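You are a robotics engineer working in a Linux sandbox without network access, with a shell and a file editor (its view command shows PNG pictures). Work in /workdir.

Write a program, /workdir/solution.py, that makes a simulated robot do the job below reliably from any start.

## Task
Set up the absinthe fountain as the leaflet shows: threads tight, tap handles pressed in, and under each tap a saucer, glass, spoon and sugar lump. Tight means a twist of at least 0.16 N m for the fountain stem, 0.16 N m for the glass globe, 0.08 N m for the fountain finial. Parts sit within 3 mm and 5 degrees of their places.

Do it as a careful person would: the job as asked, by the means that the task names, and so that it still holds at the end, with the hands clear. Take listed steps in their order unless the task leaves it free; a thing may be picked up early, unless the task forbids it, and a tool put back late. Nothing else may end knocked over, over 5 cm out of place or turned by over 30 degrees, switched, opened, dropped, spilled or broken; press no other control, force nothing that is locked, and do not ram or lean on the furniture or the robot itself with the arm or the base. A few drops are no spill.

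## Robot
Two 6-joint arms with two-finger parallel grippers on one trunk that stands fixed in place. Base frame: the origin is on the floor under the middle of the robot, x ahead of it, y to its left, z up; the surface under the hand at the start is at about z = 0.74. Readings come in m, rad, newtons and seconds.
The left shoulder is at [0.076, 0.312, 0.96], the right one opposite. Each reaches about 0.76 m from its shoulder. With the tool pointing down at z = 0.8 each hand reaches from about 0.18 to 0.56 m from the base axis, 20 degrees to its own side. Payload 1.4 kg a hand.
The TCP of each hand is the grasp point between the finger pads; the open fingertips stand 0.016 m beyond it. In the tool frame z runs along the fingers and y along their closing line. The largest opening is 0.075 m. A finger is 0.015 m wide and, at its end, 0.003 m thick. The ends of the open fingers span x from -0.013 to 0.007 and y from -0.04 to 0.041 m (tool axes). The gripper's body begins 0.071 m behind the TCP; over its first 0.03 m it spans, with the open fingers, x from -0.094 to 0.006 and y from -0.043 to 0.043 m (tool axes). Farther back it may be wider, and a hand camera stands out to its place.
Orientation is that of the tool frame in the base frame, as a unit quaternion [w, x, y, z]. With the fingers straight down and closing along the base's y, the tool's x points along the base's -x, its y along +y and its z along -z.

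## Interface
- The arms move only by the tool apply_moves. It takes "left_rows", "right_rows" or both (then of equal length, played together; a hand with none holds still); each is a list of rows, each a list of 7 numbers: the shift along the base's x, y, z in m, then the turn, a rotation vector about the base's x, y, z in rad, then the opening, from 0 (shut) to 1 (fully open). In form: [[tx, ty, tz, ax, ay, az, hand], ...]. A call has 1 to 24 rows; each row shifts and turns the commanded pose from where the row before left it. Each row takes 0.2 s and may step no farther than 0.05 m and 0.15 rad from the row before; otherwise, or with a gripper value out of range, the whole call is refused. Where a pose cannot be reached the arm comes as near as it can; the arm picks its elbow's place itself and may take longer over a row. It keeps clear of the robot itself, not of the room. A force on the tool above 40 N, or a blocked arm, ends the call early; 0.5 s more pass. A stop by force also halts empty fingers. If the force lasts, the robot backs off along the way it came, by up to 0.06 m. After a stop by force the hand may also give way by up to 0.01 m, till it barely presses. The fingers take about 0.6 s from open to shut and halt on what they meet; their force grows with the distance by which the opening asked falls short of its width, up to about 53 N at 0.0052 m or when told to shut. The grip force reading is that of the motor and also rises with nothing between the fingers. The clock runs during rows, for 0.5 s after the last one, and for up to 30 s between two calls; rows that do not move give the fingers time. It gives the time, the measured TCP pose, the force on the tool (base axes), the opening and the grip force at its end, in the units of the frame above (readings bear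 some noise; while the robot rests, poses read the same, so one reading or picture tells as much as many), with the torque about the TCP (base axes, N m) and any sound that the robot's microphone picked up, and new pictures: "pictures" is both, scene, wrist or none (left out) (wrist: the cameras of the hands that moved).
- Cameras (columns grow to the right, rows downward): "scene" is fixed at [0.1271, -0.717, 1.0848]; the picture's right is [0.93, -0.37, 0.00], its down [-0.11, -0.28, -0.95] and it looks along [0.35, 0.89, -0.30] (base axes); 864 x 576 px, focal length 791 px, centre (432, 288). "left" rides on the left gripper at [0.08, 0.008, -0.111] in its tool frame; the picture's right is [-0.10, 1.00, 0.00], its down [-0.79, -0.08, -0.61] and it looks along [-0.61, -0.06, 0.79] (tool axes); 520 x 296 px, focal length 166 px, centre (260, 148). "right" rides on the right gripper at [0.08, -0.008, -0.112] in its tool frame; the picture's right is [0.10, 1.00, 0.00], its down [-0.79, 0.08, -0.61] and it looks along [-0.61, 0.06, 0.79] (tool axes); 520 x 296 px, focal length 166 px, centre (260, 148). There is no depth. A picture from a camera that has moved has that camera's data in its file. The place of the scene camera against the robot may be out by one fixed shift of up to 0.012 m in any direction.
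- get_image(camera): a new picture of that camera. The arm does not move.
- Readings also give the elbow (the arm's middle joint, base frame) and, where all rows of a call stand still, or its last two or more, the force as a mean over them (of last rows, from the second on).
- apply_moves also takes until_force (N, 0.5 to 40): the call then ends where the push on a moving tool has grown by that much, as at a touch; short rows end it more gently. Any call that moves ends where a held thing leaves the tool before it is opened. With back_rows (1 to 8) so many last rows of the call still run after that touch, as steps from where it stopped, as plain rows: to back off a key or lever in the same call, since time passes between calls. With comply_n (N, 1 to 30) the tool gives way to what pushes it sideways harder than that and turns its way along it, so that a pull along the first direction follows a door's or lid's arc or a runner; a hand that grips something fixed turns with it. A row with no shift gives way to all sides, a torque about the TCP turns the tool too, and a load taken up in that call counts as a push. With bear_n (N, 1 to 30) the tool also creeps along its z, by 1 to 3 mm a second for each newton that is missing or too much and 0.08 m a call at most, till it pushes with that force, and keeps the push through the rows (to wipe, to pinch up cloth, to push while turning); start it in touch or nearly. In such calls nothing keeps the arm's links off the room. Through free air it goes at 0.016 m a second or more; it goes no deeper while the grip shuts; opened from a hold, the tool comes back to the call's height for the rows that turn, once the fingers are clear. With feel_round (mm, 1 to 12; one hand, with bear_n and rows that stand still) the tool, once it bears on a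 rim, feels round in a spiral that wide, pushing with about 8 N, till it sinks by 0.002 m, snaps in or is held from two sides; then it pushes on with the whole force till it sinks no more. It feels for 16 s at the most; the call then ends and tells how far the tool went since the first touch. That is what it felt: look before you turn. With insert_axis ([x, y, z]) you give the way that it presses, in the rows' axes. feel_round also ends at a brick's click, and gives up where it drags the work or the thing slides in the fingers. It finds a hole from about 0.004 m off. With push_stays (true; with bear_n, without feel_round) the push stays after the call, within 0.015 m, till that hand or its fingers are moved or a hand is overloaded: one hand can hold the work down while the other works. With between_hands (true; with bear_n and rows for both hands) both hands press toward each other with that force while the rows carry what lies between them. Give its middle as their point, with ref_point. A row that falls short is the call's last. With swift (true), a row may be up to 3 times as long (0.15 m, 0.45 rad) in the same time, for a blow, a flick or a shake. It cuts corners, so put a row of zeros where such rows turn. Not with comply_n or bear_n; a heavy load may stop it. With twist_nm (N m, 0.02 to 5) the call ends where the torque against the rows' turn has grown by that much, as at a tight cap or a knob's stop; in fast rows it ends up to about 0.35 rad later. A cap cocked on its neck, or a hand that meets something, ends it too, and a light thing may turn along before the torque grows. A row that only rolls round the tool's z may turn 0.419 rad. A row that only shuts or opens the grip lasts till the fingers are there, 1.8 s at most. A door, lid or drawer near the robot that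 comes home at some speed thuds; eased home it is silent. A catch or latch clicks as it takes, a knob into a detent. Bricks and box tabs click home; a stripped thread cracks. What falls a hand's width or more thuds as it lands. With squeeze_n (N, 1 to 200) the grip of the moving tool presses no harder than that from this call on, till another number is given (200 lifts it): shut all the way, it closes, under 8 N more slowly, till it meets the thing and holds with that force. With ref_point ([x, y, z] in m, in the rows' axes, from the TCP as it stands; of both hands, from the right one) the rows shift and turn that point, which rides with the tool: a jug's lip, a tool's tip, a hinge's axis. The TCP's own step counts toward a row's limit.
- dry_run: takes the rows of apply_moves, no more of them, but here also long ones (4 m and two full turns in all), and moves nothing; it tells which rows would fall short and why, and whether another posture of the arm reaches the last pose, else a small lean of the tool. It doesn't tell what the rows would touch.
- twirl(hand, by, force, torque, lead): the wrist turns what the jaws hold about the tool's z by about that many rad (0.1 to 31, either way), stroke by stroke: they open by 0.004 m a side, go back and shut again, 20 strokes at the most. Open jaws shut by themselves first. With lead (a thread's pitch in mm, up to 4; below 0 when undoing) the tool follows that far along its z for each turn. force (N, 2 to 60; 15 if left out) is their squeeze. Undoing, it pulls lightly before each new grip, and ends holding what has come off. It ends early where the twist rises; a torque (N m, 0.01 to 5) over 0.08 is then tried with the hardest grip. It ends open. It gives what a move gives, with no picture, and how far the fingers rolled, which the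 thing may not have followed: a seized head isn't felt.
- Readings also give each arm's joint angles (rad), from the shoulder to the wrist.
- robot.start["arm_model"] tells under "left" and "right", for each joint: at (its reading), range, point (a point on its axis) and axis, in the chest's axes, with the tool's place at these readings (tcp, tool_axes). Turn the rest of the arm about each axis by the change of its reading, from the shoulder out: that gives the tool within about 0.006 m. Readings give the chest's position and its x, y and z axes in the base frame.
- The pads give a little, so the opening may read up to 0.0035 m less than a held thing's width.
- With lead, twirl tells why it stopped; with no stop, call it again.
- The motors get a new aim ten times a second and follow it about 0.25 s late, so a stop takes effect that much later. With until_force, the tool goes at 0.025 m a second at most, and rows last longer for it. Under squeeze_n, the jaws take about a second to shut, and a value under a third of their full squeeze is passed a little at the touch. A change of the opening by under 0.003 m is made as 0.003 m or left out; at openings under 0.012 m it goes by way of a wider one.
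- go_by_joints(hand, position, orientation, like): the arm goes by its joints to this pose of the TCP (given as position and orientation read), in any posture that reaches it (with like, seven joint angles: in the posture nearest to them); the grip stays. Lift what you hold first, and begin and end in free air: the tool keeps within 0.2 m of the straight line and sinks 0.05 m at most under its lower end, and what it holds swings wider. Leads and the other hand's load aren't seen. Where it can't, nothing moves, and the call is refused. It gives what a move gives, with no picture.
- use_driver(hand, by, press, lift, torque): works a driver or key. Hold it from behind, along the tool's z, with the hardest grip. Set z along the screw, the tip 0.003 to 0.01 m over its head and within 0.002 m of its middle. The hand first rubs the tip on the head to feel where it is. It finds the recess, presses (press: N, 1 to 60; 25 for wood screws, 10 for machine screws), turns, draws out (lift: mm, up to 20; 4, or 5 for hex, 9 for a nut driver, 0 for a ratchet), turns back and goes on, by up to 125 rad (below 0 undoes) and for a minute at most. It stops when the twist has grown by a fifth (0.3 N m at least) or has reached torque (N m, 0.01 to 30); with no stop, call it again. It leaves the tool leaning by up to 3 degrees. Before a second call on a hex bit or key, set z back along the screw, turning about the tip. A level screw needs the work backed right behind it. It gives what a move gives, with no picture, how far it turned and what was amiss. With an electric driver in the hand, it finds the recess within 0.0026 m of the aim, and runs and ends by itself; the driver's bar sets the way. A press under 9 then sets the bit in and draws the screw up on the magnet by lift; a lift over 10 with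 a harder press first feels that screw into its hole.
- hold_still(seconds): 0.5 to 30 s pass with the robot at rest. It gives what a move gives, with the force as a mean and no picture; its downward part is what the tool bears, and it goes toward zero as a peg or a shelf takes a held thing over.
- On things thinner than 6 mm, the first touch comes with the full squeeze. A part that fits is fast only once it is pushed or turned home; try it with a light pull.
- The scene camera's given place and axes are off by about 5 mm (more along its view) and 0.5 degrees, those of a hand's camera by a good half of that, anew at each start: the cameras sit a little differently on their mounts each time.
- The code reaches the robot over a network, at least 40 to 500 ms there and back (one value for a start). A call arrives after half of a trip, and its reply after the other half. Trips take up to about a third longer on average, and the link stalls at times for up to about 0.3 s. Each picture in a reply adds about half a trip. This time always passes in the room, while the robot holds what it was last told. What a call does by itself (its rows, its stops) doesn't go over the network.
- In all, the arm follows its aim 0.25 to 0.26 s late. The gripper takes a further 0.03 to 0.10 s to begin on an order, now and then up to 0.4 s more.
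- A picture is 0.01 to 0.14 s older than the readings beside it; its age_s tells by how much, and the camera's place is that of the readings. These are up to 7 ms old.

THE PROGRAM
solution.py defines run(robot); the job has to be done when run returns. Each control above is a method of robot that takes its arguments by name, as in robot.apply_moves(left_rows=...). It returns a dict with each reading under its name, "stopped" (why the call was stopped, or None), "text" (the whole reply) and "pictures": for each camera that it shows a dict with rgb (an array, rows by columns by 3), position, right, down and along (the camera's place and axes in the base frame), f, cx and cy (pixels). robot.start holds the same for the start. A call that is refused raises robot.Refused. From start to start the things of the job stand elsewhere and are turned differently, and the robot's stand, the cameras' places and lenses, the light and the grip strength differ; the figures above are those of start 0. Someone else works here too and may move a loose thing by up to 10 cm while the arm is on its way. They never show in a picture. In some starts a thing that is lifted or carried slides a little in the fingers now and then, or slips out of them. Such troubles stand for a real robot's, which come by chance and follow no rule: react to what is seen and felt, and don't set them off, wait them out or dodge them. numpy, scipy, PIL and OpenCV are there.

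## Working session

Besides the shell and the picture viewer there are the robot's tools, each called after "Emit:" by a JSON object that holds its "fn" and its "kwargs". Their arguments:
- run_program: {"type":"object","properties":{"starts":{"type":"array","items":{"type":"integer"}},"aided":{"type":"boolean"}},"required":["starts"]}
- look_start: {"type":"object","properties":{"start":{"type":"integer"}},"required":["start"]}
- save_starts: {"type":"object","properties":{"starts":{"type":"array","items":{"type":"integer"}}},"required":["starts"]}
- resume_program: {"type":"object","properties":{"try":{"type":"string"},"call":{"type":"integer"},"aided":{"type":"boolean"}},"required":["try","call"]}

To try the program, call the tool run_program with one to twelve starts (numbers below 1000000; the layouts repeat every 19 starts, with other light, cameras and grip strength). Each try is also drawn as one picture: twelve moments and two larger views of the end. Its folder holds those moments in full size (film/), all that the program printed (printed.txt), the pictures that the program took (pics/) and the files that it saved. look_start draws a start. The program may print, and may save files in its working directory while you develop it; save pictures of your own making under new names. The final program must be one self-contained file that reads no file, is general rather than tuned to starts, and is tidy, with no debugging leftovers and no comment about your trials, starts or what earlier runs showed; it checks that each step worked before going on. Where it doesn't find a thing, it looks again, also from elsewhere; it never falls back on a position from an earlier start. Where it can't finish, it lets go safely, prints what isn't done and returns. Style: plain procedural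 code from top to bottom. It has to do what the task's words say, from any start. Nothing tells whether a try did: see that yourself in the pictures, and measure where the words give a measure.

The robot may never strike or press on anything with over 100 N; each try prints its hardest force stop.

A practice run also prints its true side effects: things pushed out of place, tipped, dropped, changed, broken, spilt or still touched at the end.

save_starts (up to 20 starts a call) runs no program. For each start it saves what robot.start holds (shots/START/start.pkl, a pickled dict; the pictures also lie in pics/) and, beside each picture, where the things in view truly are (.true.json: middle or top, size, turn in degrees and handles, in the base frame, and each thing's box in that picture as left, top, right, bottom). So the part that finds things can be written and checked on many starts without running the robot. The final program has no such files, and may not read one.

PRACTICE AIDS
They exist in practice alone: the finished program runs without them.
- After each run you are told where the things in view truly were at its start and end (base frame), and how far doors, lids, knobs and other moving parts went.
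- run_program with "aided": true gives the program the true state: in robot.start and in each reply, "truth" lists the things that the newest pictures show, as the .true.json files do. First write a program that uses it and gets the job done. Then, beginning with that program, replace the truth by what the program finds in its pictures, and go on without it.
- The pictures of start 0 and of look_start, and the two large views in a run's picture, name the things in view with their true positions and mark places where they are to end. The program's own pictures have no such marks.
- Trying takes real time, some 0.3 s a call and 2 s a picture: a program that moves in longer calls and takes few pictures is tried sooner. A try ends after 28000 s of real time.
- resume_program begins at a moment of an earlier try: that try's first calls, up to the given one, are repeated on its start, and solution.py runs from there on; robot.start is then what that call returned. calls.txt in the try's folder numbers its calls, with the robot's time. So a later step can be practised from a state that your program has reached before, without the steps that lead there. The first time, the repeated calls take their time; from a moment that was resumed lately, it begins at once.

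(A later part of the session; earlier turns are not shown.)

```bash
cd /workdir; cat src/job.py src/seats.py src/survey.py; cat t/h.py; cat t/x20.py; cat t/mk.py
```

```text
STEPS = [("stem", "plinth", at(z=20)), ("bar", "stem", at(z=210)), ("washer", "bar", at(z=18.4)), ("globe", "bar", at(z=21.4)),
         ("handle 1", "bar", at(86, 0, 8.7)), ("handle 2", "bar", at(-86, 0, 8.7)), ("guard", "globe", at(z=18.6)),
         ("finial", "lid", at(z=28)), ("lid", "globe", at(z=132.4)),
         ("saucer 1", "plinth", at(117.5, 0, 17)), ("saucer 2", "plinth", at(-117.5, 0, 17)),
         ("glass 1", "saucer 1", at(z=4.3)), ("glass 2", "saucer 2", at(z=4.3)),
         ("spoon 1", "glass 1", at(z=124.5, turn=(0, 0, 90))), ("spoon 2", "glass 2", at(z=124.5, turn=(0, 0, 90))),
         ("sugar 1", "spoon 1", at(z=2)), ("sugar 2", "spoon 2", at(z=2))]
STOCK = ["plinth", "leaflet", "saucer 1", "saucer 2", "holder", "bar", "bar stand", "rack", "washer", "washer stand", "lid", "stem", "dish",
         "finial", "handle 1", "handle 2", "spoon 1", "spoon 2", "globe", "glass 1", "glass 2", "guard", "sugar 1", "sugar 2"]


def take_stock(views):
    """Finds the table and everything on it; what the pictures do not show counts as lost."""
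    S.table, S.things = pose(p=TABLE_Z * EZ), {}
    find_table(views)
    for name in STOCK:
        kind, low, high = name.rstrip(" 12"), -TABLE_HALF - 0.02, TABLE_HALF + 0.02
        if kind == "sugar" and not S.things["dish"].lost:
            low, high = carry(inv(S.table), middle(S.things["dish"]))[:2] + np.array([[-0.03], [0.03]])
        result = search(kind, views, low, high)
        thing = add_thing(name, SHAPES[kind], result.place if result else S.table)
        thing.lost = thing.absent = not result or result.score < 0.15
        thing.misses = 4 * thing.lost
        log("  stock", name, "%.2f" % (result.score if result else 0), carry(inv(S.table), middle(thing)) * 1000)  # dev
        if kind in ("plinth", "dish"):
            level_table(views)
    S.fields.clear()
    add_thing("room", SURROUNDINGS, S.table)
    plinth = S.things["plinth"]
    plinth.pose = min(like_places(plinth.shape, plinth.pose), key=lambda place: place[1, 0])


def aside(thing, goal=None, away=None):
    """Free spots for a thing, the likeliest first: on its way to a goal, or away from a point that is to be cleared."""
    spots = free_spots(thing)
    cost = 4 * norm(spots[:, :3, 3] - middle(thing), axis=1) + 2 * (spots[:, 2, 2] < 0.9) + rng.exponential(0.3, len(spots))
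    cost += 10 * (norm(spots[:, :2, 3] - S.things["plinth"].pose[:2, 3], axis=1) < 0.25)
    if goal:
        cost += np.minimum(promise(thing, spots, {hand: hold_costs(hand, thing, goal) for hand in HANDS}), 8)
    if away is not None:
        cost += 10 * (norm(spots[:, :2, 3] - away[:2], axis=1) < 0.22)
    if thing.hand:
        T = spots[:, None] @ like_places(thing.shape, np.eye(4)) @ inv(thing.in_hand)
        low = over_table(thing.hand, T.reshape(-1, 4, 4), np.full(T[..., 0, 0].size, thing.grip.opening)).reshape(T.shape[:2]) < 0
        cost += 20 * ((solve(thing.hand, T)[1] < 0.05) | low).all(1)
    else:
        here = site(thing.shape, thing.pose, count=36)
        cost += np.minimum(promise(thing, spots, {hand: hold_costs(hand, thing, here) for hand in HANDS}), 30)
    return [spot_site(thing, spot) for spot in spots[np.argsort(cost)[:25]]]


def set_aside(thing, goal=None):
    """Puts a held thing down wherever its grip allows."""
    way = next(filter(None, (landing(thing, spot) for spot in aside(thing, goal))), None)
    if way is None:
        raise Trouble(f"there is no spot to put the {thing.name} down")
    log("===== aside", thing.name, way.place[:3, 3] * 1000)  # dev
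    put_down(thing, way)


def blocker_of(thing):
    """The loose part without which the hands get at a thing best, or None."""
    here, gains = site(thing.shape, thing.pose, count=36), {}
    near = [t for t in S.things.values() if t.kind in HOLDS and t is not thing and not t.parent and norm(middle(t) - middle(thing)) < 0.22]
    for each in near:
        each.absent = True
        gains[each.name] = sum(np.exp(-hold_costs(hand, thing, here)[0] / 3).sum() for hand in HANDS) * (1 + middle(each)[2] - middle(thing)[2])
        each.absent = False
    return max(near, key=lambda each: gains[each.name], default=None)


def fetch(thing, goal):
    """Picks a thing up, or first what is in the way of that; gives the site that it is to be carried to."""
    move = plan_move(thing, goal)
    if move is None:
        blocker = blocker_of(thing)
        moves = (plan_move(blocker, spot, 0) for spot in aside(blocker, away=middle(thing))[:3]) if blocker else ()
        thing, move = blocker, next(filter(None, moves), None)
    if move is None:
        raise Trouble("no grip is within reach")
    log("=====", thing.name, told(move), "final" if move.site is goal else "stop")  # dev
    pick(thing, move)
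    return None if move.site is goal else move.site


def advance(thing, parent, seat, plan):
    """Takes the next step that brings a thing onto its seat; tells whether it sits there then."""
    held, how, hands = S.held["left"] or S.held["right"], FITTINGS[thing.kind], []
    for each in list(S.things.values()):
        if each.lost:
            relocate(each)
    if thing.parent is None:
        goal = seat_site(thing, parent, seat if how.feels else inv(parent.pose) @ shifted(parent.pose @ seat, -parent.off / 2))
        if held is None:
            plan.stop = fetch(thing, goal)
            return False
        way = landing(held, plan.stop or goal) if plan.stop or held is thing else None
        if way is None:
            set_aside(held, goal if held is thing else None)
        elif plan.stop:
            put_down(held, way)
        if thing.hand is None:
            return False
        hands = mount(thing, parent, way)
        thing.parent, thing.seat, plan.tight = parent, seat, False
    if how.thread and not plan.tight:
        checkpoint(thing.name + "_started")  # dev
        hands, plan.tight = tighten(thing), True
    aside_by, above, turned = inspect(thing, [look(hand) for hand in hands])
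    leeway = 1 + 0.08 * plan.troubles
    if not how.thread and (norm(aside_by) > 0.0022 * leeway or abs(above) > 0.0026 * leeway or turned > 0.06 * leeway):
        thing.parent = None
        raise Trouble(f"the {thing.name} sits off its place")
    thing.pose, thing.off = shifted(parent.pose @ seat, aside_by), parent.off + aside_by
    return True


def install(name, parent_name, seat):
    thing, parent, plan = S.things[name], S.things[parent_name], Bag(stop=None, tight=False, troubles=0)
    for _ in range(30):
        try:
            if advance(thing, parent, seat, plan):
                if thing.kind == "finial":
                    del S.things[name]
                    parent.kind, parent.shape = "crowned lid", SHAPES["crowned lid"]
                checkpoint(name.replace(" ", ""))  # dev
                return
        except Trouble as trouble:
            log("TROUBLE", trouble)  # dev
            plan.troubles += 1
            if plan.troubles > 8:
                raise
    raise Trouble(f"the {name} could not be brought to its place")
def fitting(mouth, stop=0, slack=((0, 0),), thread=0.0, push=0.0, feels=True):
    """How a part meets its seat, in mm over it: where it first engages and how far it goes down freely.

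    Slack lists tilts (rad) and further heights at which it may be let go, thread is the twist (N m) that it needs,
    push is the force (N) that presses it home, and a part that feels has to find a hole or a pin.
    """
    return Bag(mouth=mouth / 1000, stop=stop / 1000, slack=[(tilt, lift / 1000) for tilt, lift in slack], thread=thread, push=push,
               feels=feels)


FITTINGS = {
    "stem": fitting(13, 5, thread=0.16),
    "bar": fitting(30),
    "washer": fitting(11.6, slack=((0, 1), (0, 3), (0, 5))),
    "globe": fitting(8.6, 4, thread=0.16),
    "handle": fitting(13.7, 4, push=24),
    "guard": fitting(121.4, slack=((0, 7), (0, 10), (0, 13))),
    "finial": fitting(8.6, 3, thread=0.08),
    "crowned lid": fitting(7.6),
    "saucer": fitting(3, slack=((0, 0), (0, 2)), feels=False),
    "glass": fitting(14, feels=False),
    "spoon": fitting(0, feels=False),
    "sugar": fitting(0, slack=((0, 0), (0.2, 1), (-0.2, 1)), feels=False),
}


def family(thing):
    """A thing and all that it is mounted on."""
    return [thing] + family(thing.parent) if thing else []


def seat_site(thing, parent, seat):
    how = FITTINGS[thing.kind]
    skip = tuple(t.name for t in family(parent) + [t for t in S.things.values() if t.parent is parent and t.kind in ("washer", "guard")])
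    return site(thing.shape, shifted(parent.pose @ seat, how.stop * up()), how.mouth - how.stop + 0.012, skip, 1.0 * (how.thread > 0),
                how.slack, how.push)
TABLE_Z = 0.74
SURVEY = {
    "left": [(0.32, 0.40, 0.93, 10, 100, 10), (0.34, 0.50, 0.95, -50, 90, -40), (0.42, 0.61, 0.95, -30, 50, -30),
             (0.40, 0.68, 0.94, 30, 70, 20), (0.45, 0.58, 0.94, 40, 60, -20), (0.32, 0.58, 1.15, 10, 50, 60),
             (0.38, 0.56, 0.93, -10, 40, -10), (0.30, 0.49, 0.93, -10, 55, -70), (0.45, 0.30, 0.93, 30, 45, -40),
             (0.45, 0.33, 0.93, -60, 90, 50), (0.45, 0.11, 0.93, -60, 45, 20), (0.35, 0.11, 0.93, 0, 65, -10),
             (0.35, 0.19, 1.15, 0, 50, 50), (0.36, 0.15, 0.93, 40, 35, 70), (0.42, 0.10, 0.93, -60, 90, -50)],
    "right": [(0.34, -0.35, 0.95, 90, 85, 60), (0.40, -0.38, 0.93, 60, 40, 20), (0.45, -0.28, 0.93, 70, 95, -50),
              (0.41, -0.01, 1.15, 50, 55, -100), (0.39, 0.11, 0.93, 60, 75, -70), (0.43, 0.15, 1.05, 20, 35, -50),
              (0.38, 0.10, 0.93, 60, 40, -100), (0.40, -0.02, 0.93, 40, 70, 20), (0.29, 0.01, 0.95, -40, 90, -30),
              (0.37, 0.11, 0.93, 50, 75, 50), (0.36, -0.03, 0.95, 10, 45, 70), (0.40, -0.20, 0.93, 50, 40, 60),
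              (0.46, -0.10, 0.93, 0, 62, 0), (0.46, -0.26, 0.93, 0, 62, 0), (0.33, -0.22, 0.93, 0, 85, 0)]}


def rest_joints(hand):
    return solve(hand, pose(aim(rad(35) * SIDE[hand], rad(75)), (0.27, 0.47 * SIDE[hand], 1.03)))[0]


def park(hand):
    if np.abs(joints(hand) - rest_joints(hand)).max() > 0.1:
        travel(hand, rest_joints(hand))


def begin(robot):
    S.robot, S.now, S.things, S.fields, S.adrift = robot, robot.start, {}, {}, set()
    for hand in HANDS:
        S.offset[hand], S.flex[hand], S.mount[hand] = np.zeros(6), USUAL_FLEX.copy(), nominal_mount(hand)
        S.held[hand], S.sag[hand], S.gap[hand], S.aim[hand] = None, np.zeros(6), gap(hand), fk(hand, read_joints(hand))
    add_thing("table", shape(block((150, -1500, 0), (1500, 1500, 1000 * TABLE_Z), GREY)), np.eye(4))
    add_thing("unknown", shape(block((200, -1500, 700), (1500, 1500, 885), GREY), block((560, -1500, 700), (1500, 1500, 1020), GREY)), np.eye(4))


def survey():
    """Looks over the table from many sides and calibrates both arms from those pictures."""
    views = []
    park("right")
    for hand in HANDS:
        for k, (x, y, z, *angles) in enumerate(SURVEY[hand]):
            S.gap[hand] = MAX_GAP * (k % 2)
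            travel(hand, solve(hand, pose(aim(*rad(angles)), (x, y, z)))[0], 1.05, 0.012)
            send(hand, [aimed(hand)] * 2)
            views.append(snap(hand))
            describe(views[-1])
        park(hand)
    calibrate(views, match_views(views))
    return views
import pickle,time,traceback
np.set_printoptions(precision=1,suppress=True,linewidth=220)
START=int(os.getcwd().split('start')[-1].split('_')[0]) if 'start' in os.getcwd() else 0
LOGF=open('log.txt','a');CALLS=[];COUNT=[0];KEPT=[]
def log(*a): print('%5.0f'%S.now['clock'],*a,file=LOGF,flush=True)
class Counted:
    def __init__(s,r): s.r=r;s.start=r.start;s.Refused=r.Refused
    def __getattr__(s,n):
        def f(**k):
            out=getattr(s.r,n)(**k);COUNT[0]+=1
            CALLS.append((COUNT[0],n,k,{a:b for a,b in out.items() if a not in('pictures','arm_model','text')},{h:S.aim[h].copy() for h in HANDS}))
            extra=[l for l in out['text'].split('\n') if l and not l.startswith(('left_','right_','clock','chest','left joints allow','right joints allow','stops so far'))]
            if extra and n!='get_image': log('   #%d'%COUNT[0],n,' | '.join(extra)[:260])
            return out
        return f
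def load_state(point):
    d=pickle.load(open(point,'rb'));things=d.pop('things');held=d.pop('held');COUNT[0]=d.pop('count');d.pop('last');S.__dict__.update(d);S.things={}
    for n,t in things.items(): add_thing(n,SURROUNDINGS if n=='room' else SHAPES[t['kind']],t['pose']).__dict__.update(t)
    for t in S.things.values(): t.parent=S.things.get(t.parent)
    S.held={h:S.things.get(n) for h,n in held.items()}
def restore(robot,point=None):
    begin(Counted(robot))
    if point:
        load_state(point);return
    d=pickle.load(open(f'/workdir/runs/{"006" if START<12 else "008"}_start{START}/survey.pkl','rb'))
    S.offset,S.flex,S.mount=d['offset'],d['flex'],d['mount'];S.things={}
    S.table,P=pickle.load(open(f'/workdir/t/found{START}.pkl','rb'))
    for n,p in P.items(): add_thing(n,SHAPES[n.rstrip(' 12')],p)
    add_thing('room',SURROUNDINGS,S.table)
    pl=S.things['plinth']
    if pl.pose[1,0]>0: pl.pose=pl.pose@at(turn=(0,0,180))
def things_state():
    return {n:{k:(v.name if k=='parent' and v else v) for k,v in t.__dict__.items() if k!='shape'} for n,t in S.things.items() if n=='room' or t.kind in SHAPES}
def checkpoint(name):
    d={k:v for k,v in S.__dict__.items() if k not in('robot','now','views','fields','grips','things','held','pairs')}
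    d['things']=things_state();d['held']={h:t and t.name for h,t in S.held.items()};d['count']=COUNT[0];d['last']=S.now if 'pictures' not in S.now else {k:v for k,v in S.now.items() if k!='pictures'}
    pickle.dump(d,open(f'cp_{name}.pkl','wb'));log('checkpoint',name,'call',COUNT[0],'cpu %.0f'%time.process_time())
SHOTS=[]
def shot(v,items,X,r,label='',skip=()):
    z=unit(X-v.pose[:3,3]);x=unit(np.cross(z,EZ));T=pose(np.stack([x,np.cross(z,x),z],1),X);xs=np.linspace(-r,r,320);ys=xs[30:290];eye=v.pose[:3,3]
    u=np.float32(project(v,carry(T,np.stack([*np.meshgrid(xs,ys),np.zeros((len(ys),len(xs)))],-1)))[0]);im=cv2.remap(v.rgb,u[...,0],u[...,1],cv2.INTER_CUBIC)
    for form,place in items:
        e=edges_in(v,form,place,screens_before(v,carry(place,form.centre),form.size,skip),most=150);d=e.points-eye;L=carry(inv(T),eye+d*(((X-eye)@z)/(d@z))[:,None])
        for a,b,_ in L: cv2.circle(im,(int((a-xs[0])/(xs[1]-xs[0])*16),int((b-ys[0])/(xs[1]-xs[0])*16)),11,(0,255,0),-1,cv2.LINE_AA,4)
    os.makedirs('ov',exist_ok=True);cv2.putText(im,'%d %s'%(len(SHOTS),label),(3,14),0,.45,(255,255,0),1);cv2.imwrite('ov/%03d.jpg'%len(SHOTS),im[...,::-1]);SHOTS.append(label)
def note(what,thing,r,views):
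    k=len(SHOTS);os.makedirs('fits',exist_ok=True)
    for v,f in list(zip(views,r.frames))[-2 if what in('align','inspect') else -1:]: shot(v,[(r.form,f@r.place)],carry(f@r.place,r.form.centre),r.form.size*1.15+.006,what+' '+thing.name,r.skip)
    for v in views:
        if not hasattr(v,'saved'): v.saved=len(KEPT);KEPT.append(1);pickle.dump({a:(cv2.imencode('.png',b)[1] if a in('rgb','mask') else b) for a,b in v.__dict__.items()},open('fits/v%03d.pkl'%v.saved,'wb'))
    pickle.dump(dict(what=what,name=thing.name,start=r.start,place=r.place,prior=r.prior,hand=r.hand,views=[v.saved for v in views],things=things_state(),table=S.table),open('fits/f%03d.pkl'%k,'wb'))
    log('  [%d]'%k,what,thing.name,dpose(r.start,r.place),'sup',(r.each*100).astype(int),r.counts.astype(int))
def dpose(A,B):
    return ('d%s r%s'%((B[:3,3]-A[:3,3])*1000,np.degrees(rotvec(B[:3,:3]@A[:3,:3].T)))).replace('  ',' ').replace('[ ','[')
def felt(hand):
    return 'F%s M%s gap %.1f grip %.0f'%(np.array(S.now.get(hand+'_mean force',S.now[hand+'_force'])),S.now[hand+'_moment'],gap(hand)*1000,S.now[hand+'_grip_force'])
def told(m):
    p=lambda w:np.degrees(np.arcsin(-(w.place@m.grip.frame)[2,2]))
    return '%s c%.1f at %s w%.0f/%.0f p%.0f/%.0f to %s'%(m.hand,m.cost,m.grip.contact*1000,m.grip.width*1000,m.grip.opening*1000,p(m.start),p(m.end),m.end.place[:3,3]*1000)
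def run(robot):
    try: main(robot)
    except Exception: log(traceback.format_exc());print(traceback.format_exc()[-600:])
    log('end cpu %.0f'%time.process_time());pickle.dump(CALLS,open('calls.pkl','wb'))
def tr(*names):
    r=S.robot.apply_moves(left_rows=[[0,0,0,0,0,0,S.gap['left']/MAX_GAP]],pictures='scene');S.now=r
    return ' '.join('%s %s %s/%s'%(t['name'].split()[-1],(np.array(t['centre'])*1000).astype(int),t.get('yaw'),t.get('tilt')) for t in r.get('truth',[]) if t['name'].split()[-1] in names)
_relocate=relocate
def relocate(thing):
    if time.process_time()>400: raise RuntimeError('cpu')
    _relocate(thing)
def main(robot):
    restore(robot,'/workdir/runs/030_start3/cp_globe.pkl')
    for n,p,seat in STEPS[4:]:
        install(n,p,seat);log(tr('bar','stem','handle',n.split()[0].replace('sugar','lump')))
import sys
parts=["import os\nos.environ['OPENBLAS_NUM_THREADS']='1'\n"]+[open(f'/workdir/src/{m}.py').read().strip('\n') for m in open('/workdir/src/ORDER').read().split()]
parts+=[open('/workdir/t/'+f).read() for f in sys.argv[1:]]
open('/workdir/solution.py','w').write('\n\n\n'.join(parts)+'\n')
```

```bash
cd /workdir; cat src/grip.py; cat src/sight.py
```

```text
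def across(low, high, width, cost=0.0):
    """A hold across a round part's axis, between two heights."""
    return (0, 0, low), (0, 0, high), EY, width, cost


HOLDS = {
    "stem": [across(34, 46, 18.2, 0.3), across(80, 100, 30.4), across(105, 150, 22, 0.5), across(155, 183, 17), across(204, 206, 28.8)],
    "bar": [((0, 0, 10), (0, 0, 12), (np.sin(a), np.cos(a), 0), 35.6, 0.0) for a in rad([-35, -20, 0, 20, 35])]
           + [((28, 0, 9.2), (45, 0, 9.2), (0, np.cos(a), np.sin(a)), 9.8, 1.5) for a in rad([-30, 0, 30])],
    "washer": [across(1.5, 1.5, 31.8)],
    "globe": [across(1, 4, 50), across(133, 138, 65.6)],
    "handle": [((0, y, 20), (0, y, 28), EX, 21.6, 0.0) for y in (-2, 2)] + [((0, 0, 26), (0, 0, 29), EY, 5.4, 0.0), across(3, 7, 9, 2.0)],
    "guard": [across(106, 110, 13.4), across(106, 110, 13.4), across(60, 90, 5.8, 0.3)],
    "lid": [across(33, 34, 4.4)],
    "crowned lid": [across(44, 47, 21.6)],
    "finial": [across(16, 19, 21.6)],
    "saucer": [((0, 46, 14.5), (0, 48, 15.9), (0, -0.575, 0.818), 3.0, 0.0)],
    "glass": [across(48, 56, 41.2), across(16, 21, 12, 0.8), across(90, 105, 62, 2.0), across(116, 121, 66.5, 3.0)],
    "spoon": [((-62, 0, 1), (-50, 0, 1), EY, 10.2, 0.0), ((-22, 0, 1), (-14, 0, 1), EY, 42, 0.5)],
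    "sugar": [((0, 0, 9), (0, 0, 12), EY, 15.6, 0.0)],
}
SPARES = {"saucer": (3.3, 4), "guard": (4, 6), "lid": (4, 6), "sugar": (4, 6)}
PAD = np.array([(x, 0, z) for z in (16, 13, 10, 7, 4, 0, -4, -9, -15, -22, -29) for x in np.linspace(6, -9 - 0.7 * (16 - z), 7)]) / 1000
CORNER_BALLS = [0, 4, 47, 53, 54, 58, 101, 107, -1]


def grips_of(thing, count=3600):
    """Many ways to hold a kind of thing: tool poses in its frame, with widths, openings and costs."""
    kind = thing.kind
    if kind not in S.grips:
        choice = rng.integers(len(HOLDS[kind]), size=count)
        low, high, closing, width, cost = (np.array(column, float)[choice] for column in zip(*HOLDS[kind]))
        contact, closing = (low + rng.uniform(size=(count, 1)) * (high - low)) / 1000, unit(closing) * rng.choice([-1, 1], (count, 1))
        R = tool_frame(np.cross(closing, rng.normal(size=(count, 3))), closing)
        depth = rng.choice([0.0145, 0.013, 0.012, 0.01, 0.008, 0.005, 0.001, -0.003], count)
        aside = np.where(rng.uniform(size=count) < 0.35, rng.uniform(0.0, 0.003, count), 0.25 * depth - 0.005)
        frames = pose(R, contact - R[..., 0] * aside[:, None] - R[..., 2] * depth[:, None])
        width, spare = width / 1000, rng.choice(SPARES.get(kind, (3.5, 5, 7, 7, 11)), count) / 1000

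        def room(points):
            return pieces_distance(thing.shape.pieces, carry(frames, points).reshape(-1, 3)).reshape(count, -1)

        bite = room(np.concatenate([PAD + np.outer(side * width / 2, EY)[:, None] for side in (-1, 1)], 1)).min(1)
        width, opening = width - 2 * bite, np.minimum(width - 2 * bite + 2 * spare, MAX_GAP)
        free = (room(hand_balls("left", opening)) - HAND_RADII).min(1)
        kept = (np.abs(bite) < (0.003 if kind in ("stem", "glass") else 0.0012)) & (free > (0.001 if kind in SPARES else 0.003))
        cost = cost + 4 * ramp(depth, 0.007, 0.016) ** 3 + 0.3 * ramp(depth, 0.002, -0.004) + 0.8 * ramp(free, 0.009, 0.003) + (0.5 + 300 * aside) * (aside > 0)
        S.grips[kind] = Bag(frames=frames[kept], contact=contact[kept], width=width[kept], opening=opening[kept], cost=cost[kept])
    return S.grips[kind]


def grip_number(grips, k):
    return Bag(frame=grips.frames[k], contact=grips.contact[k], width=grips.width[k], opening=grips.opening[k])


def like_places(form, place, count=24):
    """The places at which a thing looks the same as at this one."""
    count = form.folds or count
    return place @ pose(axis_turn(2, np.arange(count) * 2 * np.pi / count))


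def site(form, place, entry=None, skip=(), turn=0.0, slack=((0, 0),), push=0.0, count=24):
    """Where a thing is or is to go.

    It comes straight down from the height of the entry, may touch the things in skip and has then to be turned clockwise or pushed.
    Slack lists the tilts and heights at which it may be let go.
    """
    choices = [(shifted(like, lift * up()) @ turn_about(form.centre, tilt * EX), lift, 6 * abs(tilt) + 100 * lift)
               for (tilt, lift), like in product(slack, like_places(form, place, count))]
    places, lifts, costs = map(np.array, zip(*choices))
    checks = [pose(p=np.outer((entry or 0.02) - lifts, up()))]
    checks += [np.broadcast_to(turn_about(place[:3, 3], -turn * up()), places.shape)] * (turn > 0)
    return Bag(origin=place[:3, 3], places=places, costs=costs, checks=checks, entry=entry, skip=skip, turn=turn, push=push)


def strain(form, places, contact, closing):
    """The cost of the turning load that a thing's weight puts on a grip."""
    moment = 9.81 * form.mass * np.cross(form.weight_at - contact, places[..., 2, :3])
    return 5 * np.abs((moment * closing).sum(-1)) + 2 * norm(moment, axis=-1)


def posture_cost(q, reach):
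    return 1.5 * ramp(reach, 0.25, 0) ** 2 + 0.15 * (q[..., 4] - np.pi / 2) ** 2 + 0.08 * q[..., 5] ** 2


def over_table(hand, T, openings):
    return (carry(inv(S.table) @ T, hand_balls(hand, openings)[:, CORNER_BALLS])[..., 2] - HAND_RADII[CORNER_BALLS]).min(1)


def hold_table(hand, thing, where, grips, allowed=None, most=1200):
    """The cost of holding a thing at each of a site's places with each of the grips."""
    allowed = np.arange(len(grips.cost)) if allowed is None else allowed
    costs = np.full((len(where.places), len(grips.cost)), np.inf)
    T = where.places[:, None] @ grips.frames[allowed]
    q, reach = solve(hand, T)
    p, g = np.nonzero(reach > 0)
    T, q, reach, g = T[p, g], q[p, g], reach[p, g], allowed[g]
    for check in where.checks:
        reach = np.minimum(reach, solve(hand, check[p] @ T)[1])
    cost = where.costs[p] + grips.cost[g] / 2 + strain(thing.shape, where.places[p], grips.contact[g], grips.frames[g, :3, 1])
    if where.push:
        torque = where.push * jacobian(hand, q, where.origin)[:, 5]
        reach, cost = np.minimum(reach, within_limits(told_joints(hand, q, torque))), cost + 0.6 * norm(torque[:, 3:], axis=1)
    kept = np.nonzero((over_table(hand, T, grips.opening[g]) > 0) & (reach > 0))[0]
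    kept = kept[np.argsort((cost + posture_cost(q, reach))[kept] + rng.exponential(1.0, len(kept)))[:3 * most]]
    for some in np.split(kept, range(most // 2, len(kept), most // 2)):
        if len(some) and np.isfinite(costs).sum() < most / 4:
            spare = np.minimum(reach[some], laden_room(hand, q[some], thing.shape, where.places[p[some]]))
            room = clearance(hand, q[some], grips.opening[g[some]], (thing.name,), load=False, partner=False)
            if thing.shape.size < 0.06:
                room = np.minimum(room, clearance(hand, q[some], grips.width[g[some]], (thing.name,), load=False, partner=False))
            total = cost[some] + posture_cost(q[some], spare) + 2 * ramp(room, 0.008, 0) ** 3
            costs[p[some], g[some]] = np.where((room > 0) & (spare > 0), total, np.inf)
    return costs


def hold_costs(hand, thing, where, allowed=None, most=1200):
    """For each grip of a thing, the least cost of holding it so at a site, and at which of the site's places."""
    costs = hold_table(hand, thing, where, grips_of(thing), allowed, most)
    return costs.min(0), where.places[costs.argmin(0)]


def passage(hand, thing, place, grip, where):
    """How the empty hand gets to a thing at a place, and how the thing gets away from there; or None."""
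    T, kept = place @ grip.frame, (thing.pose, thing.in_hand, S.held[hand])
    thing.pose, S.held[hand] = place, None
    empty = way_out(hand, T, grip.opening)
    thing.in_hand, S.held[hand] = inv(grip.frame), thing
    loaded = None
    if empty and where.entry is None:
        loaded = way_out(hand, T, grip.width, True, where.skip)
    elif empty:
        rise = where.entry - (place[:3, 3] - where.origin) @ up()
        shifts = np.outer(np.linspace(0, rise, int(rise / 0.008) + 2)[1:], up())
        turned = [turn_about(place[:3, 3], -share * where.turn * up()) @ shifted(T, shifts[0]) for share in (0.3, 0.6, 1)]
        q, reach = solve(hand, np.concatenate([shifted(T, shifts), turned]))
        room = min(clearance(hand, q, grip.width, load=False, partner=False).min(),
                   clearance(hand, q, grip.width, where.skip, partner=False).min())
        loaded = Bag(shifts=shifts, cost=posture_cost(q, reach).max() / 2) if reach.min() > 0 and room > 0.0005 else None
    thing.pose, thing.in_hand, S.held[hand] = kept
    return Bag(place=place, in_hand=inv(grip.frame), empty=empty.shifts, loaded=loaded.shifts, cost=empty.cost + loaded.cost) if loaded else None


def best_move(hand, thing, here, source, there, target, tries=14):
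    """The best grip that works at two sites, given the hold costs of both."""
    grips, total, best = grips_of(thing), source[0] + target[0], None
    for _ in range(tries):
        k = total.argmin()
        if total[k] >= (best.cost - 1.2 if best else np.inf):
            break
        grip = grip_number(grips, k)
        start = passage(hand, thing, source[1][k], grip, here)
        end = start and passage(hand, thing, target[1][k], grip, there)
        if end and (not best or total[k] + start.cost + end.cost < best.cost):
            best = Bag(hand=hand, grip=grip, start=start, end=end, site=there, cost=total[k] + start.cost + end.cost)
        total = total + 0.5 * (norm(source[1][:, :3] @ grips.frames - source[1][k, :3] @ grip.frame, axis=(1, 2)) < 0.25)
        total[k] = np.inf
    return best


def free_spots(thing, count=5000):
    """Places on the table, or in a recess of the plinth, where a thing could be put down."""
    form, plinth = thing.shape, S.things["plinth"]
    rests = np.array([pose(p=-carry(rest, form.links[:, 0])[:, 2].min() * EZ) @ rest for rest in form.rests[:2]])
    x, y = (rng.uniform(-1, 1, (count, 2)) * TABLE_HALF).T
    places = on_table(x, y, rng.uniform(-np.pi, np.pi, count), rests[rng.integers(len(rests), size=count)])
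    points = carry(places, form.skin[::len(form.skin) // 50 + 1])
    local = carry(inv(S.table), points)
    inside = ((np.abs(local[..., :2]) < TABLE_HALF - 0.025).all(-1) | (local[..., 2] > 0.012)).all(1) & (local[..., 0].max(1) < TABLE_HALF[0] - 0.04)
    places = places[inside][room_for(points[inside], 0.0, (thing.name, "room")) > 0.015]
    recesses = [plinth.pose @ at(x, 0, 17) for x in (-117.5, 117.5) if thing.kind in ("globe", "stem", "glass", "guard", "crowned lid")]
    return np.array([r for r in recesses if room_for(carry(r, form.skin), 0.0, (thing.name, "room", "plinth")) > 0.015] + list(places[:1000]))


def spot_site(thing, spot):
    return site(thing.shape, spot, 0.03, ("room", "plinth"), count=24)


def likely_grips(costs, count=60):
    return np.argsort(costs + rng.exponential(0.5, len(costs)))[:min(count, np.isfinite(costs).sum())]


def promise(thing, spots, holds, draws=50):
    """A quick guess at the cost of holding a thing at each of many spots with a grip that also works at another site."""
    grips, result = grips_of(thing), np.full(len(spots), np.inf)
    spins = like_places(thing.shape, np.eye(4))
    for hand, (costs, _) in holds.items():
        if np.isfinite(costs).any():
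            g = rng.choice(likely_grips(costs), (len(spots), draws))
            T = spots[:, None] @ spins[rng.integers(len(spins), size=g.shape)] @ grips.frames[g]
            q, reach = solve(hand, T)
            s, d = np.nonzero(reach > 0.05)
            cost = costs[g[s, d]] + posture_cost(q[s, d], reach[s, d]) + grips.cost[g[s, d]] / 2
            np.minimum.at(result, s, np.where(over_table(hand, T[s, d], grips.opening[g[s, d]]) > 0, cost, np.inf))
    return result


def link(thing, there, holds):
    """The hand that holds a thing best both at a site and at the one of the hold costs, with that cost and its hold costs there."""
    held = {hand: hold_costs(hand, thing, there, likely_grips(costs), 40) for hand, (costs, _) in holds.items()}
    hand = min(held, key=lambda hand: (held[hand][0] + holds[hand][0]).min())
    return Bag(hand=hand, held=held[hand], cost=(held[hand][0] + holds[hand][0]).min())


def plan_move(thing, goal, depth=1):
    """The next move that brings a thing to its goal: straight there, or to a free spot from which it gets on better."""
    engaged = norm(thing.pose[:3, 3] - goal.origin) < 0.015
    here = site(thing.shape, thing.pose, goal.entry if engaged else None, goal.skip if engaged else (), count=36)
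    targets = {hand: hold_costs(hand, thing, goal) for hand in HANDS}
    moves = [best_move(hand, thing, here, hold_costs(hand, thing, here, np.nonzero(np.isfinite(target[0]))[0]), goal, target)
             for hand, target in targets.items()]
    best = min(filter(None, moves), key=lambda move: move.cost, default=None)
    limit = best.cost if best else np.inf
    if limit < 7:
        return best
    sources, spots = {hand: hold_costs(hand, thing, here) for hand in HANDS}, free_spots(thing)
    ahead, stops = promise(thing, spots, targets), []
    guesses = promise(thing, spots, sources) + ahead
    for k in np.argsort(guesses + rng.exponential(0.7, len(spots)))[:min(np.isfinite(guesses).sum(), 60)]:
        there = spot_site(thing, spots[k])
        first = link(thing, there, sources)
        last = link(thing, there, targets) if first.cost < np.inf else first
        stops += [(first.cost + last.cost, there, first, last)] * bool(last.cost < np.inf)
        if len(stops) == 16:
            break
    for cost, there, first, last in sorted(stops, key=lambda stop: stop[0]):
        move = 0.6 * cost + 3 < limit and best_move(first.hand, thing, here, sources[first.hand], there, first.held, 6)
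        onward = move and best_move(last.hand, thing, there, last.held, goal, targets[last.hand], 6)
        if onward and 0.6 * (move.cost + onward.cost) + 1.5 < limit:
            best, limit = move, 0.6 * (move.cost + onward.cost) + 1.5
    if best is None and depth and any(np.isfinite(costs).any() for costs, _ in sources.values()):
        for k in np.argsort(ahead + 2 * (spots[:, 2, 2] < 0.9) + 4 * norm(spots[:, :3, 3] - thing.pose[:3, 3], axis=1) + rng.exponential(0.5, len(spots)))[:4]:
            best = best or plan_move(thing, spot_site(thing, spots[k]), 0)
    return best


def landing(thing, where):
    """How a held thing gets to a site with the grip as it is, or None."""
    grip = thing.grip
    grip.frame = inv(thing.in_hand)
    single = Bag(frames=grip.frame[None], contact=grip.contact[None], width=np.array([grip.width]), opening=np.array([grip.opening]), cost=np.zeros(1))
    costs, best = hold_table(thing.hand, thing, where, single)[:, 0], None
    for k in np.argsort(costs)[:8]:
        way = costs[k] < (best.cost - 0.3 if best else np.inf) and passage(thing.hand, thing, where.places[k], grip, where)
        if way and (not best or way.cost + costs[k] < best.cost):
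            best, way.cost = way, way.cost + costs[k]
    return best


def turning_grip(thing):
    """The hand, the grip and the start of the best long clockwise stroke round a standing thing."""
    grips, step, best = grips_of(thing), rad(10), None
    some = np.nonzero((grips.width > 0.02) & (grips.opening > grips.width + 0.007))[0]
    some = some[np.argsort(grips.cost[some] + rng.exponential(0.5, len(some)))[:90]]
    places = thing.pose @ pose(axis_turn(2, -step * np.arange(36)))
    for hand in HANDS:
        q, reach = solve(hand, places[:, None] @ grips.frames[some])
        good = (reach > 0.08) & (np.abs(q - np.roll(q, 1, 0)).max(-1) < 0.45)
        if good.any():
            openings = np.broadcast_to(grips.opening[some], good.shape)[good]
            good[good] = clearance(hand, q[good], openings, (thing.name,), partner=False) > 0.003
        runs = np.cumprod([np.roll(good, -k, 0) for k in range(18)], 0)
        effort = (runs * [np.roll(posture_cost(q, reach), -k, 0) for k in range(18)]).max(0)
        costs = 60 / (runs.sum(0) + 0.1) + grips.cost[some] + effort
        for start, k in zip(*np.unravel_index(np.argsort(costs, None)[:12], costs.shape)):
            grip, count = grip_number(grips, some[k]), runs[:, start, k].sum()
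            way = count > 3 and costs[start, k] < (best.cost if best else np.inf) and way_out(hand, places[start] @ grip.frame, grip.opening)
            if way and (not best or costs[start, k] + way.cost < best.cost):
                best = Bag(hand=hand, grip=grip, place=places[start], empty=way.shifts, angles=step * np.arange(count), cost=costs[start, k] + way.cost)
    if best is None:
        raise Trouble(f"no hand can turn the {thing.name}")
    return best
THIRDS = np.full(3, 1 / 3, np.float32)


def ramp(x, low, high):
    return np.clip((x - low) / (high - low), 0, 1)


def lookup(image, pixels):
    pixels = np.float32(pixels)
    return cv2.remap(image, pixels[..., 0], pixels[..., 1], cv2.INTER_LINEAR, borderMode=cv2.BORDER_REPLICATE)


def tints(view, rgb):
    """Warmth and yellow-green of colours, whatever their brightness and the camera's cast."""
    red, green, blue = (rgb[..., k] * view.balance[k] for k in range(3))
    total = red + green + blue + 30
    return (red - blue) / total, (green - (red + blue) / 2) / total, total / 3 - 10


def likeness(view, rgb, material):
    """How well colours suit a material, from 0 to 1."""
    warm, green, light = tints(view, rgb)
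    if material == GOLD:
        return np.maximum(ramp(warm, 0.08, 0.2) * ramp(green, -0.002, 0.025), ramp(light, 190, 220) * ramp(green, 0.008, 0.025))
    if material == WOOD:
        return ramp(warm, 0.07, 0.14) * ramp(green, 0.025, 0.005) * ramp(green, -0.1, -0.06)
    if material == RED:
        return ramp(green, -0.06, -0.12) * ramp(warm, 0.08, 0.18)
    if material == BLUE:
        return ramp(warm, -0.08, -0.18)
    if material == BLACK:
        return ramp(light, 0.8 * view.level, 0.5 * view.level)
    return ramp(light, 1.2 * view.level, 1.8 * view.level) * ramp(np.abs(warm), 0.14, 0.08)


def prepare(view):
    """Measures a picture's colour cast, the brightness of its greys and its grain."""
    rgb = np.float32(view.rgb[::3, ::3]).reshape(-1, 3)
    light = rgb.mean(1)
    grey = rgb[(np.ptp(rgb, axis=1) < 0.35 * light) & (light > 25) & (light < 235)]
    ratio = np.median(grey / grey.mean(1, keepdims=True), 0) if len(grey) > 100 else np.ones(3)
    view.mask, view.balance = hand_mask(view), np.float32(1 / ratio)
    view.level = float(np.clip(np.percentile(light, 45), 45, 110))
    view.grain = float(np.median(np.abs(np.diff(np.float32(view.rgb[::4, :, 1]), 2, axis=1)))) / 1.65 + 0.5


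def place_in(view, thing):
    return thing.pose if thing.hand is None else view.tools[thing.hand] @ thing.in_hand


def behind_hand(view, points):
    return lookup(view.mask, project(view, np.atleast_2d(points))[0][None])[0] > 0


def screens_before(view, centre, size, skip=()):
    """The pieces of the hands and the known things that may hide something round a point."""
    way = view.pose[:3, 3] - centre
    items = [(t.shape, place_in(view, t), 0.0006) for t in S.things.values() if t.name not in skip and t.since <= view.time and not t.absent]
    items += [(form, view.tools[hand] @ place, -0.0008) for hand in HANDS for form, place in hand_parts(view.gaps[hand])]
    screens = [screen for item in items for screen in opaque(*item)]
    frames, boxes = np.array([frame for _, frame, _ in screens]), np.array([piece.box for piece, _, _ in screens])
    share = np.linspace(0, 0.95, 20)[:, None]
    line = carry(inv(frames), centre + share * way)
    away = norm(np.maximum(np.maximum(boxes[:, :1] - line, line - boxes[:, 1:]), 0), axis=-1)
    return [screen for screen, near in zip(screens, (away < (1 - share.T) * size + norm(way) / 40).any(1)) if near]


def behind_arm(view, points):
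    balls, rays = view.arm[:, :3] - view.pose[:3, 3], points - view.pose[:3, 3]
    along, length = balls @ rays.T, rays ** 2 @ np.ones(3)
    nearest = np.clip(along / length, 0, 1)
    return (nearest * (nearest * length - 2 * along) < (view.arm[:, 3] ** 2 - balls ** 2 @ np.ones(3))[:, None]).any(0)


def in_picture(view, pixels, depth, border=3):
    return (depth > 0.02) & (np.abs(pixels[..., 0] - view.centre[0]) < view.centre[0] - border) & (
        np.abs(pixels[..., 1] - view.centre[1]) < view.centre[1] - border)


def edges_in(view, form, place, screens=(), most=200):
    """The edges of a shape that a picture should show."""
    points, normals, materials, outline = contour(form, place, view.pose[:3, 3])
    pixels, depth = project(view, points)
    kept = np.nonzero(in_picture(view, pixels, depth))[0]
    spacing = 1.6
    kept = kept[thinned(pixels[kept], spacing)]
    if len(kept) > 1.5 * most:
        kept = kept[thinned(pixels[kept], spacing * len(kept) / most / 1.2)]
    u, v = np.int32(pixels[kept] + 0.5).T
    kept = kept[(materials[kept] != GLASS) | (view.rgb[v, u].min(1) < 230)]
    kept = kept[~blocked(opaque(form, place) + list(screens), points[kept], view.pose[:3, 3]) & ~behind_arm(view, points[kept])]
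    across = unit((normals[kept] @ view.pose[:3, :3])[:, :2])
    return Bag(points=points[kept], normals=normals[kept], pixels=pixels[kept], depth=depth[kept], across=across,
               materials=materials[kept], outline=outline[kept])


def edge_profiles(view, edges, reach):
    """How strongly the picture shows each edge at offsets across it, in half pixels from -reach to reach."""
    offsets = np.arange(-2 * reach - 3, 2 * reach + 4) / 2
    line = edges.pixels[:, None] + offsets[:, None] * edges.across[:, None]
    along = edges.across[:, None, ::-1] * (0.9, -0.9)
    image = view.rgb
    left, middle, right = (np.float32(lookup(image, line + k * along)) for k in (-1, 0, 1))
    colours = (left + middle + right) / 3
    step = colours[:, 4:-2] - colours[:, 2:-4]
    change = np.sqrt(np.maximum(3 * step ** 2 @ THIRDS - 2 * (step @ THIRDS) ** 2, 0))
    sideways = np.sqrt((right - left)[:, 3:-3] ** 2 @ THIRDS) / 1.8
    floor = view.grain + 0.045 * (colours[:, 3:-3] @ THIRDS + 20)
    strength = change ** 2 / (change ** 2 + floor ** 2 + 2 * sideways ** 2)
    cue = np.full(strength.shape, 0.3)
    for material in (GOLD, WOOD, RED, BLUE, WHITE):
        rows = (edges.materials == material) & edges.outline
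        if rows.any():
            like = likeness(view, colours[rows], material)
            cue[rows] = np.clip(like[:, :-6] - like[:, 6:], -0.4, 1)
    return strength * (0.45 + 0.55 * cue), change


def peaks_of(strength, change):
    """Keeps the strengths only where the change is at its steepest, and tells the offsets of those places."""
    before, here, after = change[:, :-2], change[:, 1:-1], change[:, 2:]
    shift = np.clip((after - before) / np.maximum(2 * (2 * here - before - after), 1e-6), -0.5, 0.5)
    offsets = (np.arange(here.shape[1]) - (here.shape[1] - 1) / 2 + shift) / 2
    return strength[:, 1:-1] * ((here >= before) & (here > after)) * np.sqrt(np.sqrt(here / (here.max(1, keepdims=True) + 1e-6))), offsets


def edge_slopes(view, edges, place):
    """Pixels that each edge moves across itself for a turn about, and a shift along, the shape's own axes."""
    R = view.pose[:3, :3]
    pull = np.c_[edges.across, -((edges.pixels - view.centre) / view.f * edges.across).sum(1)] @ R.T * (view.f / edges.depth)[:, None]
    return np.c_[np.cross(edges.points - place[:3, 3], pull) @ place[:3, :3], pull @ place[:3, :3]]


def guess(form, place, spread, skip=(), hand=None):
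    """A shape's supposed place, in the base frame or a hand's tool frame; spread is its covariance in the shape's own axes."""
    return Bag(form=form, start=place, place=place, prior=np.linalg.inv(spread), skip=skip, hand=hand)


def edge_misses(view, form, place, screens, width):
    """How far each edge lies from the likeliest edge of the picture near it, with its weight, and how well the picture bears it out."""
    edges = edges_in(view, form, place, screens)
    if len(edges.points) < 8:
        return None
    scale = view.f / np.median(edges.depth)
    sigma = np.hypot(width * scale, 0.7)
    strength, offsets = peaks_of(*edge_profiles(view, edges, int(min(2.2 * sigma + 2, 24))))
    weights = strength * np.exp(-0.5 * (offsets / sigma) ** 2)
    best = np.arange(len(weights)), weights.argmax(1)
    glassy = edges.materials == GLASS
    trust = np.where(glassy, 0.1 / max(3, glassy.sum() / 25), 1 / max(3, (~glassy).sum() / 25))
    weight = trust * weights[best] ** 2 / (weights.sum(1) + 0.05) / (0.3 + 0.15 * sigma + 0.0002 * scale) ** 2
    support = np.average((strength * np.exp(-0.5 * (offsets / np.hypot(0.8, 0.0005 * scale)) ** 2)).max(1), weights=1 - 0.7 * glassy)
    return Bag(slopes=np.c_[edge_slopes(view, edges, place), edges.across], miss=offsets[best], weight=weight, support=support, scale=scale)


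def fit(guesses, views, ranges=(0.004, 0.002, 0.001, 0.0005, 0.0003)):
    """Fits the places of shapes to the edges in pictures, allowing each picture a small shift of its own."""
    size, holders = 6 * len(guesses), [item.hand for item in guesses]
    for item in guesses:
        item.frames = [np.eye(4) if item.hand is None else view.tools[item.hand] for view in views]
        item.screens = [screens_before(view, carry(frame @ item.start, item.form.centre), item.form.size + 0.01, item.skip)
                        for view, frame in zip(views, item.frames)]
    for width in ranges:
        H, g = linalg.block_diag(*[item.prior for item in guesses]), []
        for item in guesses:
            moved = inv(item.start) @ item.place
            g = np.r_[g, -item.prior @ np.r_[rotvec(moved[:3, :3]), moved[:3, 3]]]
            item.each, item.counts = np.zeros((2, len(views)))
        for v, view in enumerate(views):
            A, b, shaky = np.zeros((size + 2, size + 2)), np.zeros(size + 2), 0.15
            for k, item in enumerate(guesses):
                seen = edge_misses(view, item.form, item.frames[v] @ item.place, item.screens[v], width)
                if seen:
                    own = np.r_[6 * k:6 * k + 6, size, size + 1]
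                    A[np.ix_(own, own)] += seen.slopes.T @ (seen.slopes * seen.weight[:, None])
                    b[own] += seen.slopes.T @ (seen.weight * seen.miss)
                    item.each[v], item.counts[v] = seen.support, len(seen.miss)
                    shaky = shaky if view.hand in holders else np.hypot(0.3, 0.0005 * len(guesses) * seen.scale)
            share = A[:size, size:] @ np.linalg.inv(A[size:, size:] + np.eye(2) / shaky ** 2)
            H, g = H + A[:size, :size] - share @ A[size:, :size], g + b[:size] - share @ b[size:]
        for item, step in zip(guesses, np.linalg.solve(H, g).reshape(-1, 6)):
            item.place = item.place @ pose(rot(step[:3]), step[3:])
    for k, item in enumerate(guesses):
        weights = np.sqrt(np.minimum(item.counts, 100))
        item.spread, item.support = np.linalg.inv(H)[6 * k:6 * k + 6, 6 * k:6 * k + 6], float(item.each @ weights / (weights.sum() + 1e-9))
        item.times = np.array([view.time for view in views])
    return guesses[0]


def doubt(place, shift, lift, tilt, turn, up=EZ):
    """A covariance in a shape's own axes, from spreads (m, rad) across and about the upright."""
    axis = place[:3, :3].T @ up
    along = np.outer(axis, axis)
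    result = np.zeros((6, 6))
    result[:3, :3] = turn ** 2 * along + tilt ** 2 * (np.eye(3) - along)
    result[3:, 3:] = lift ** 2 * along + shift ** 2 * (np.eye(3) - along)
    return result
```

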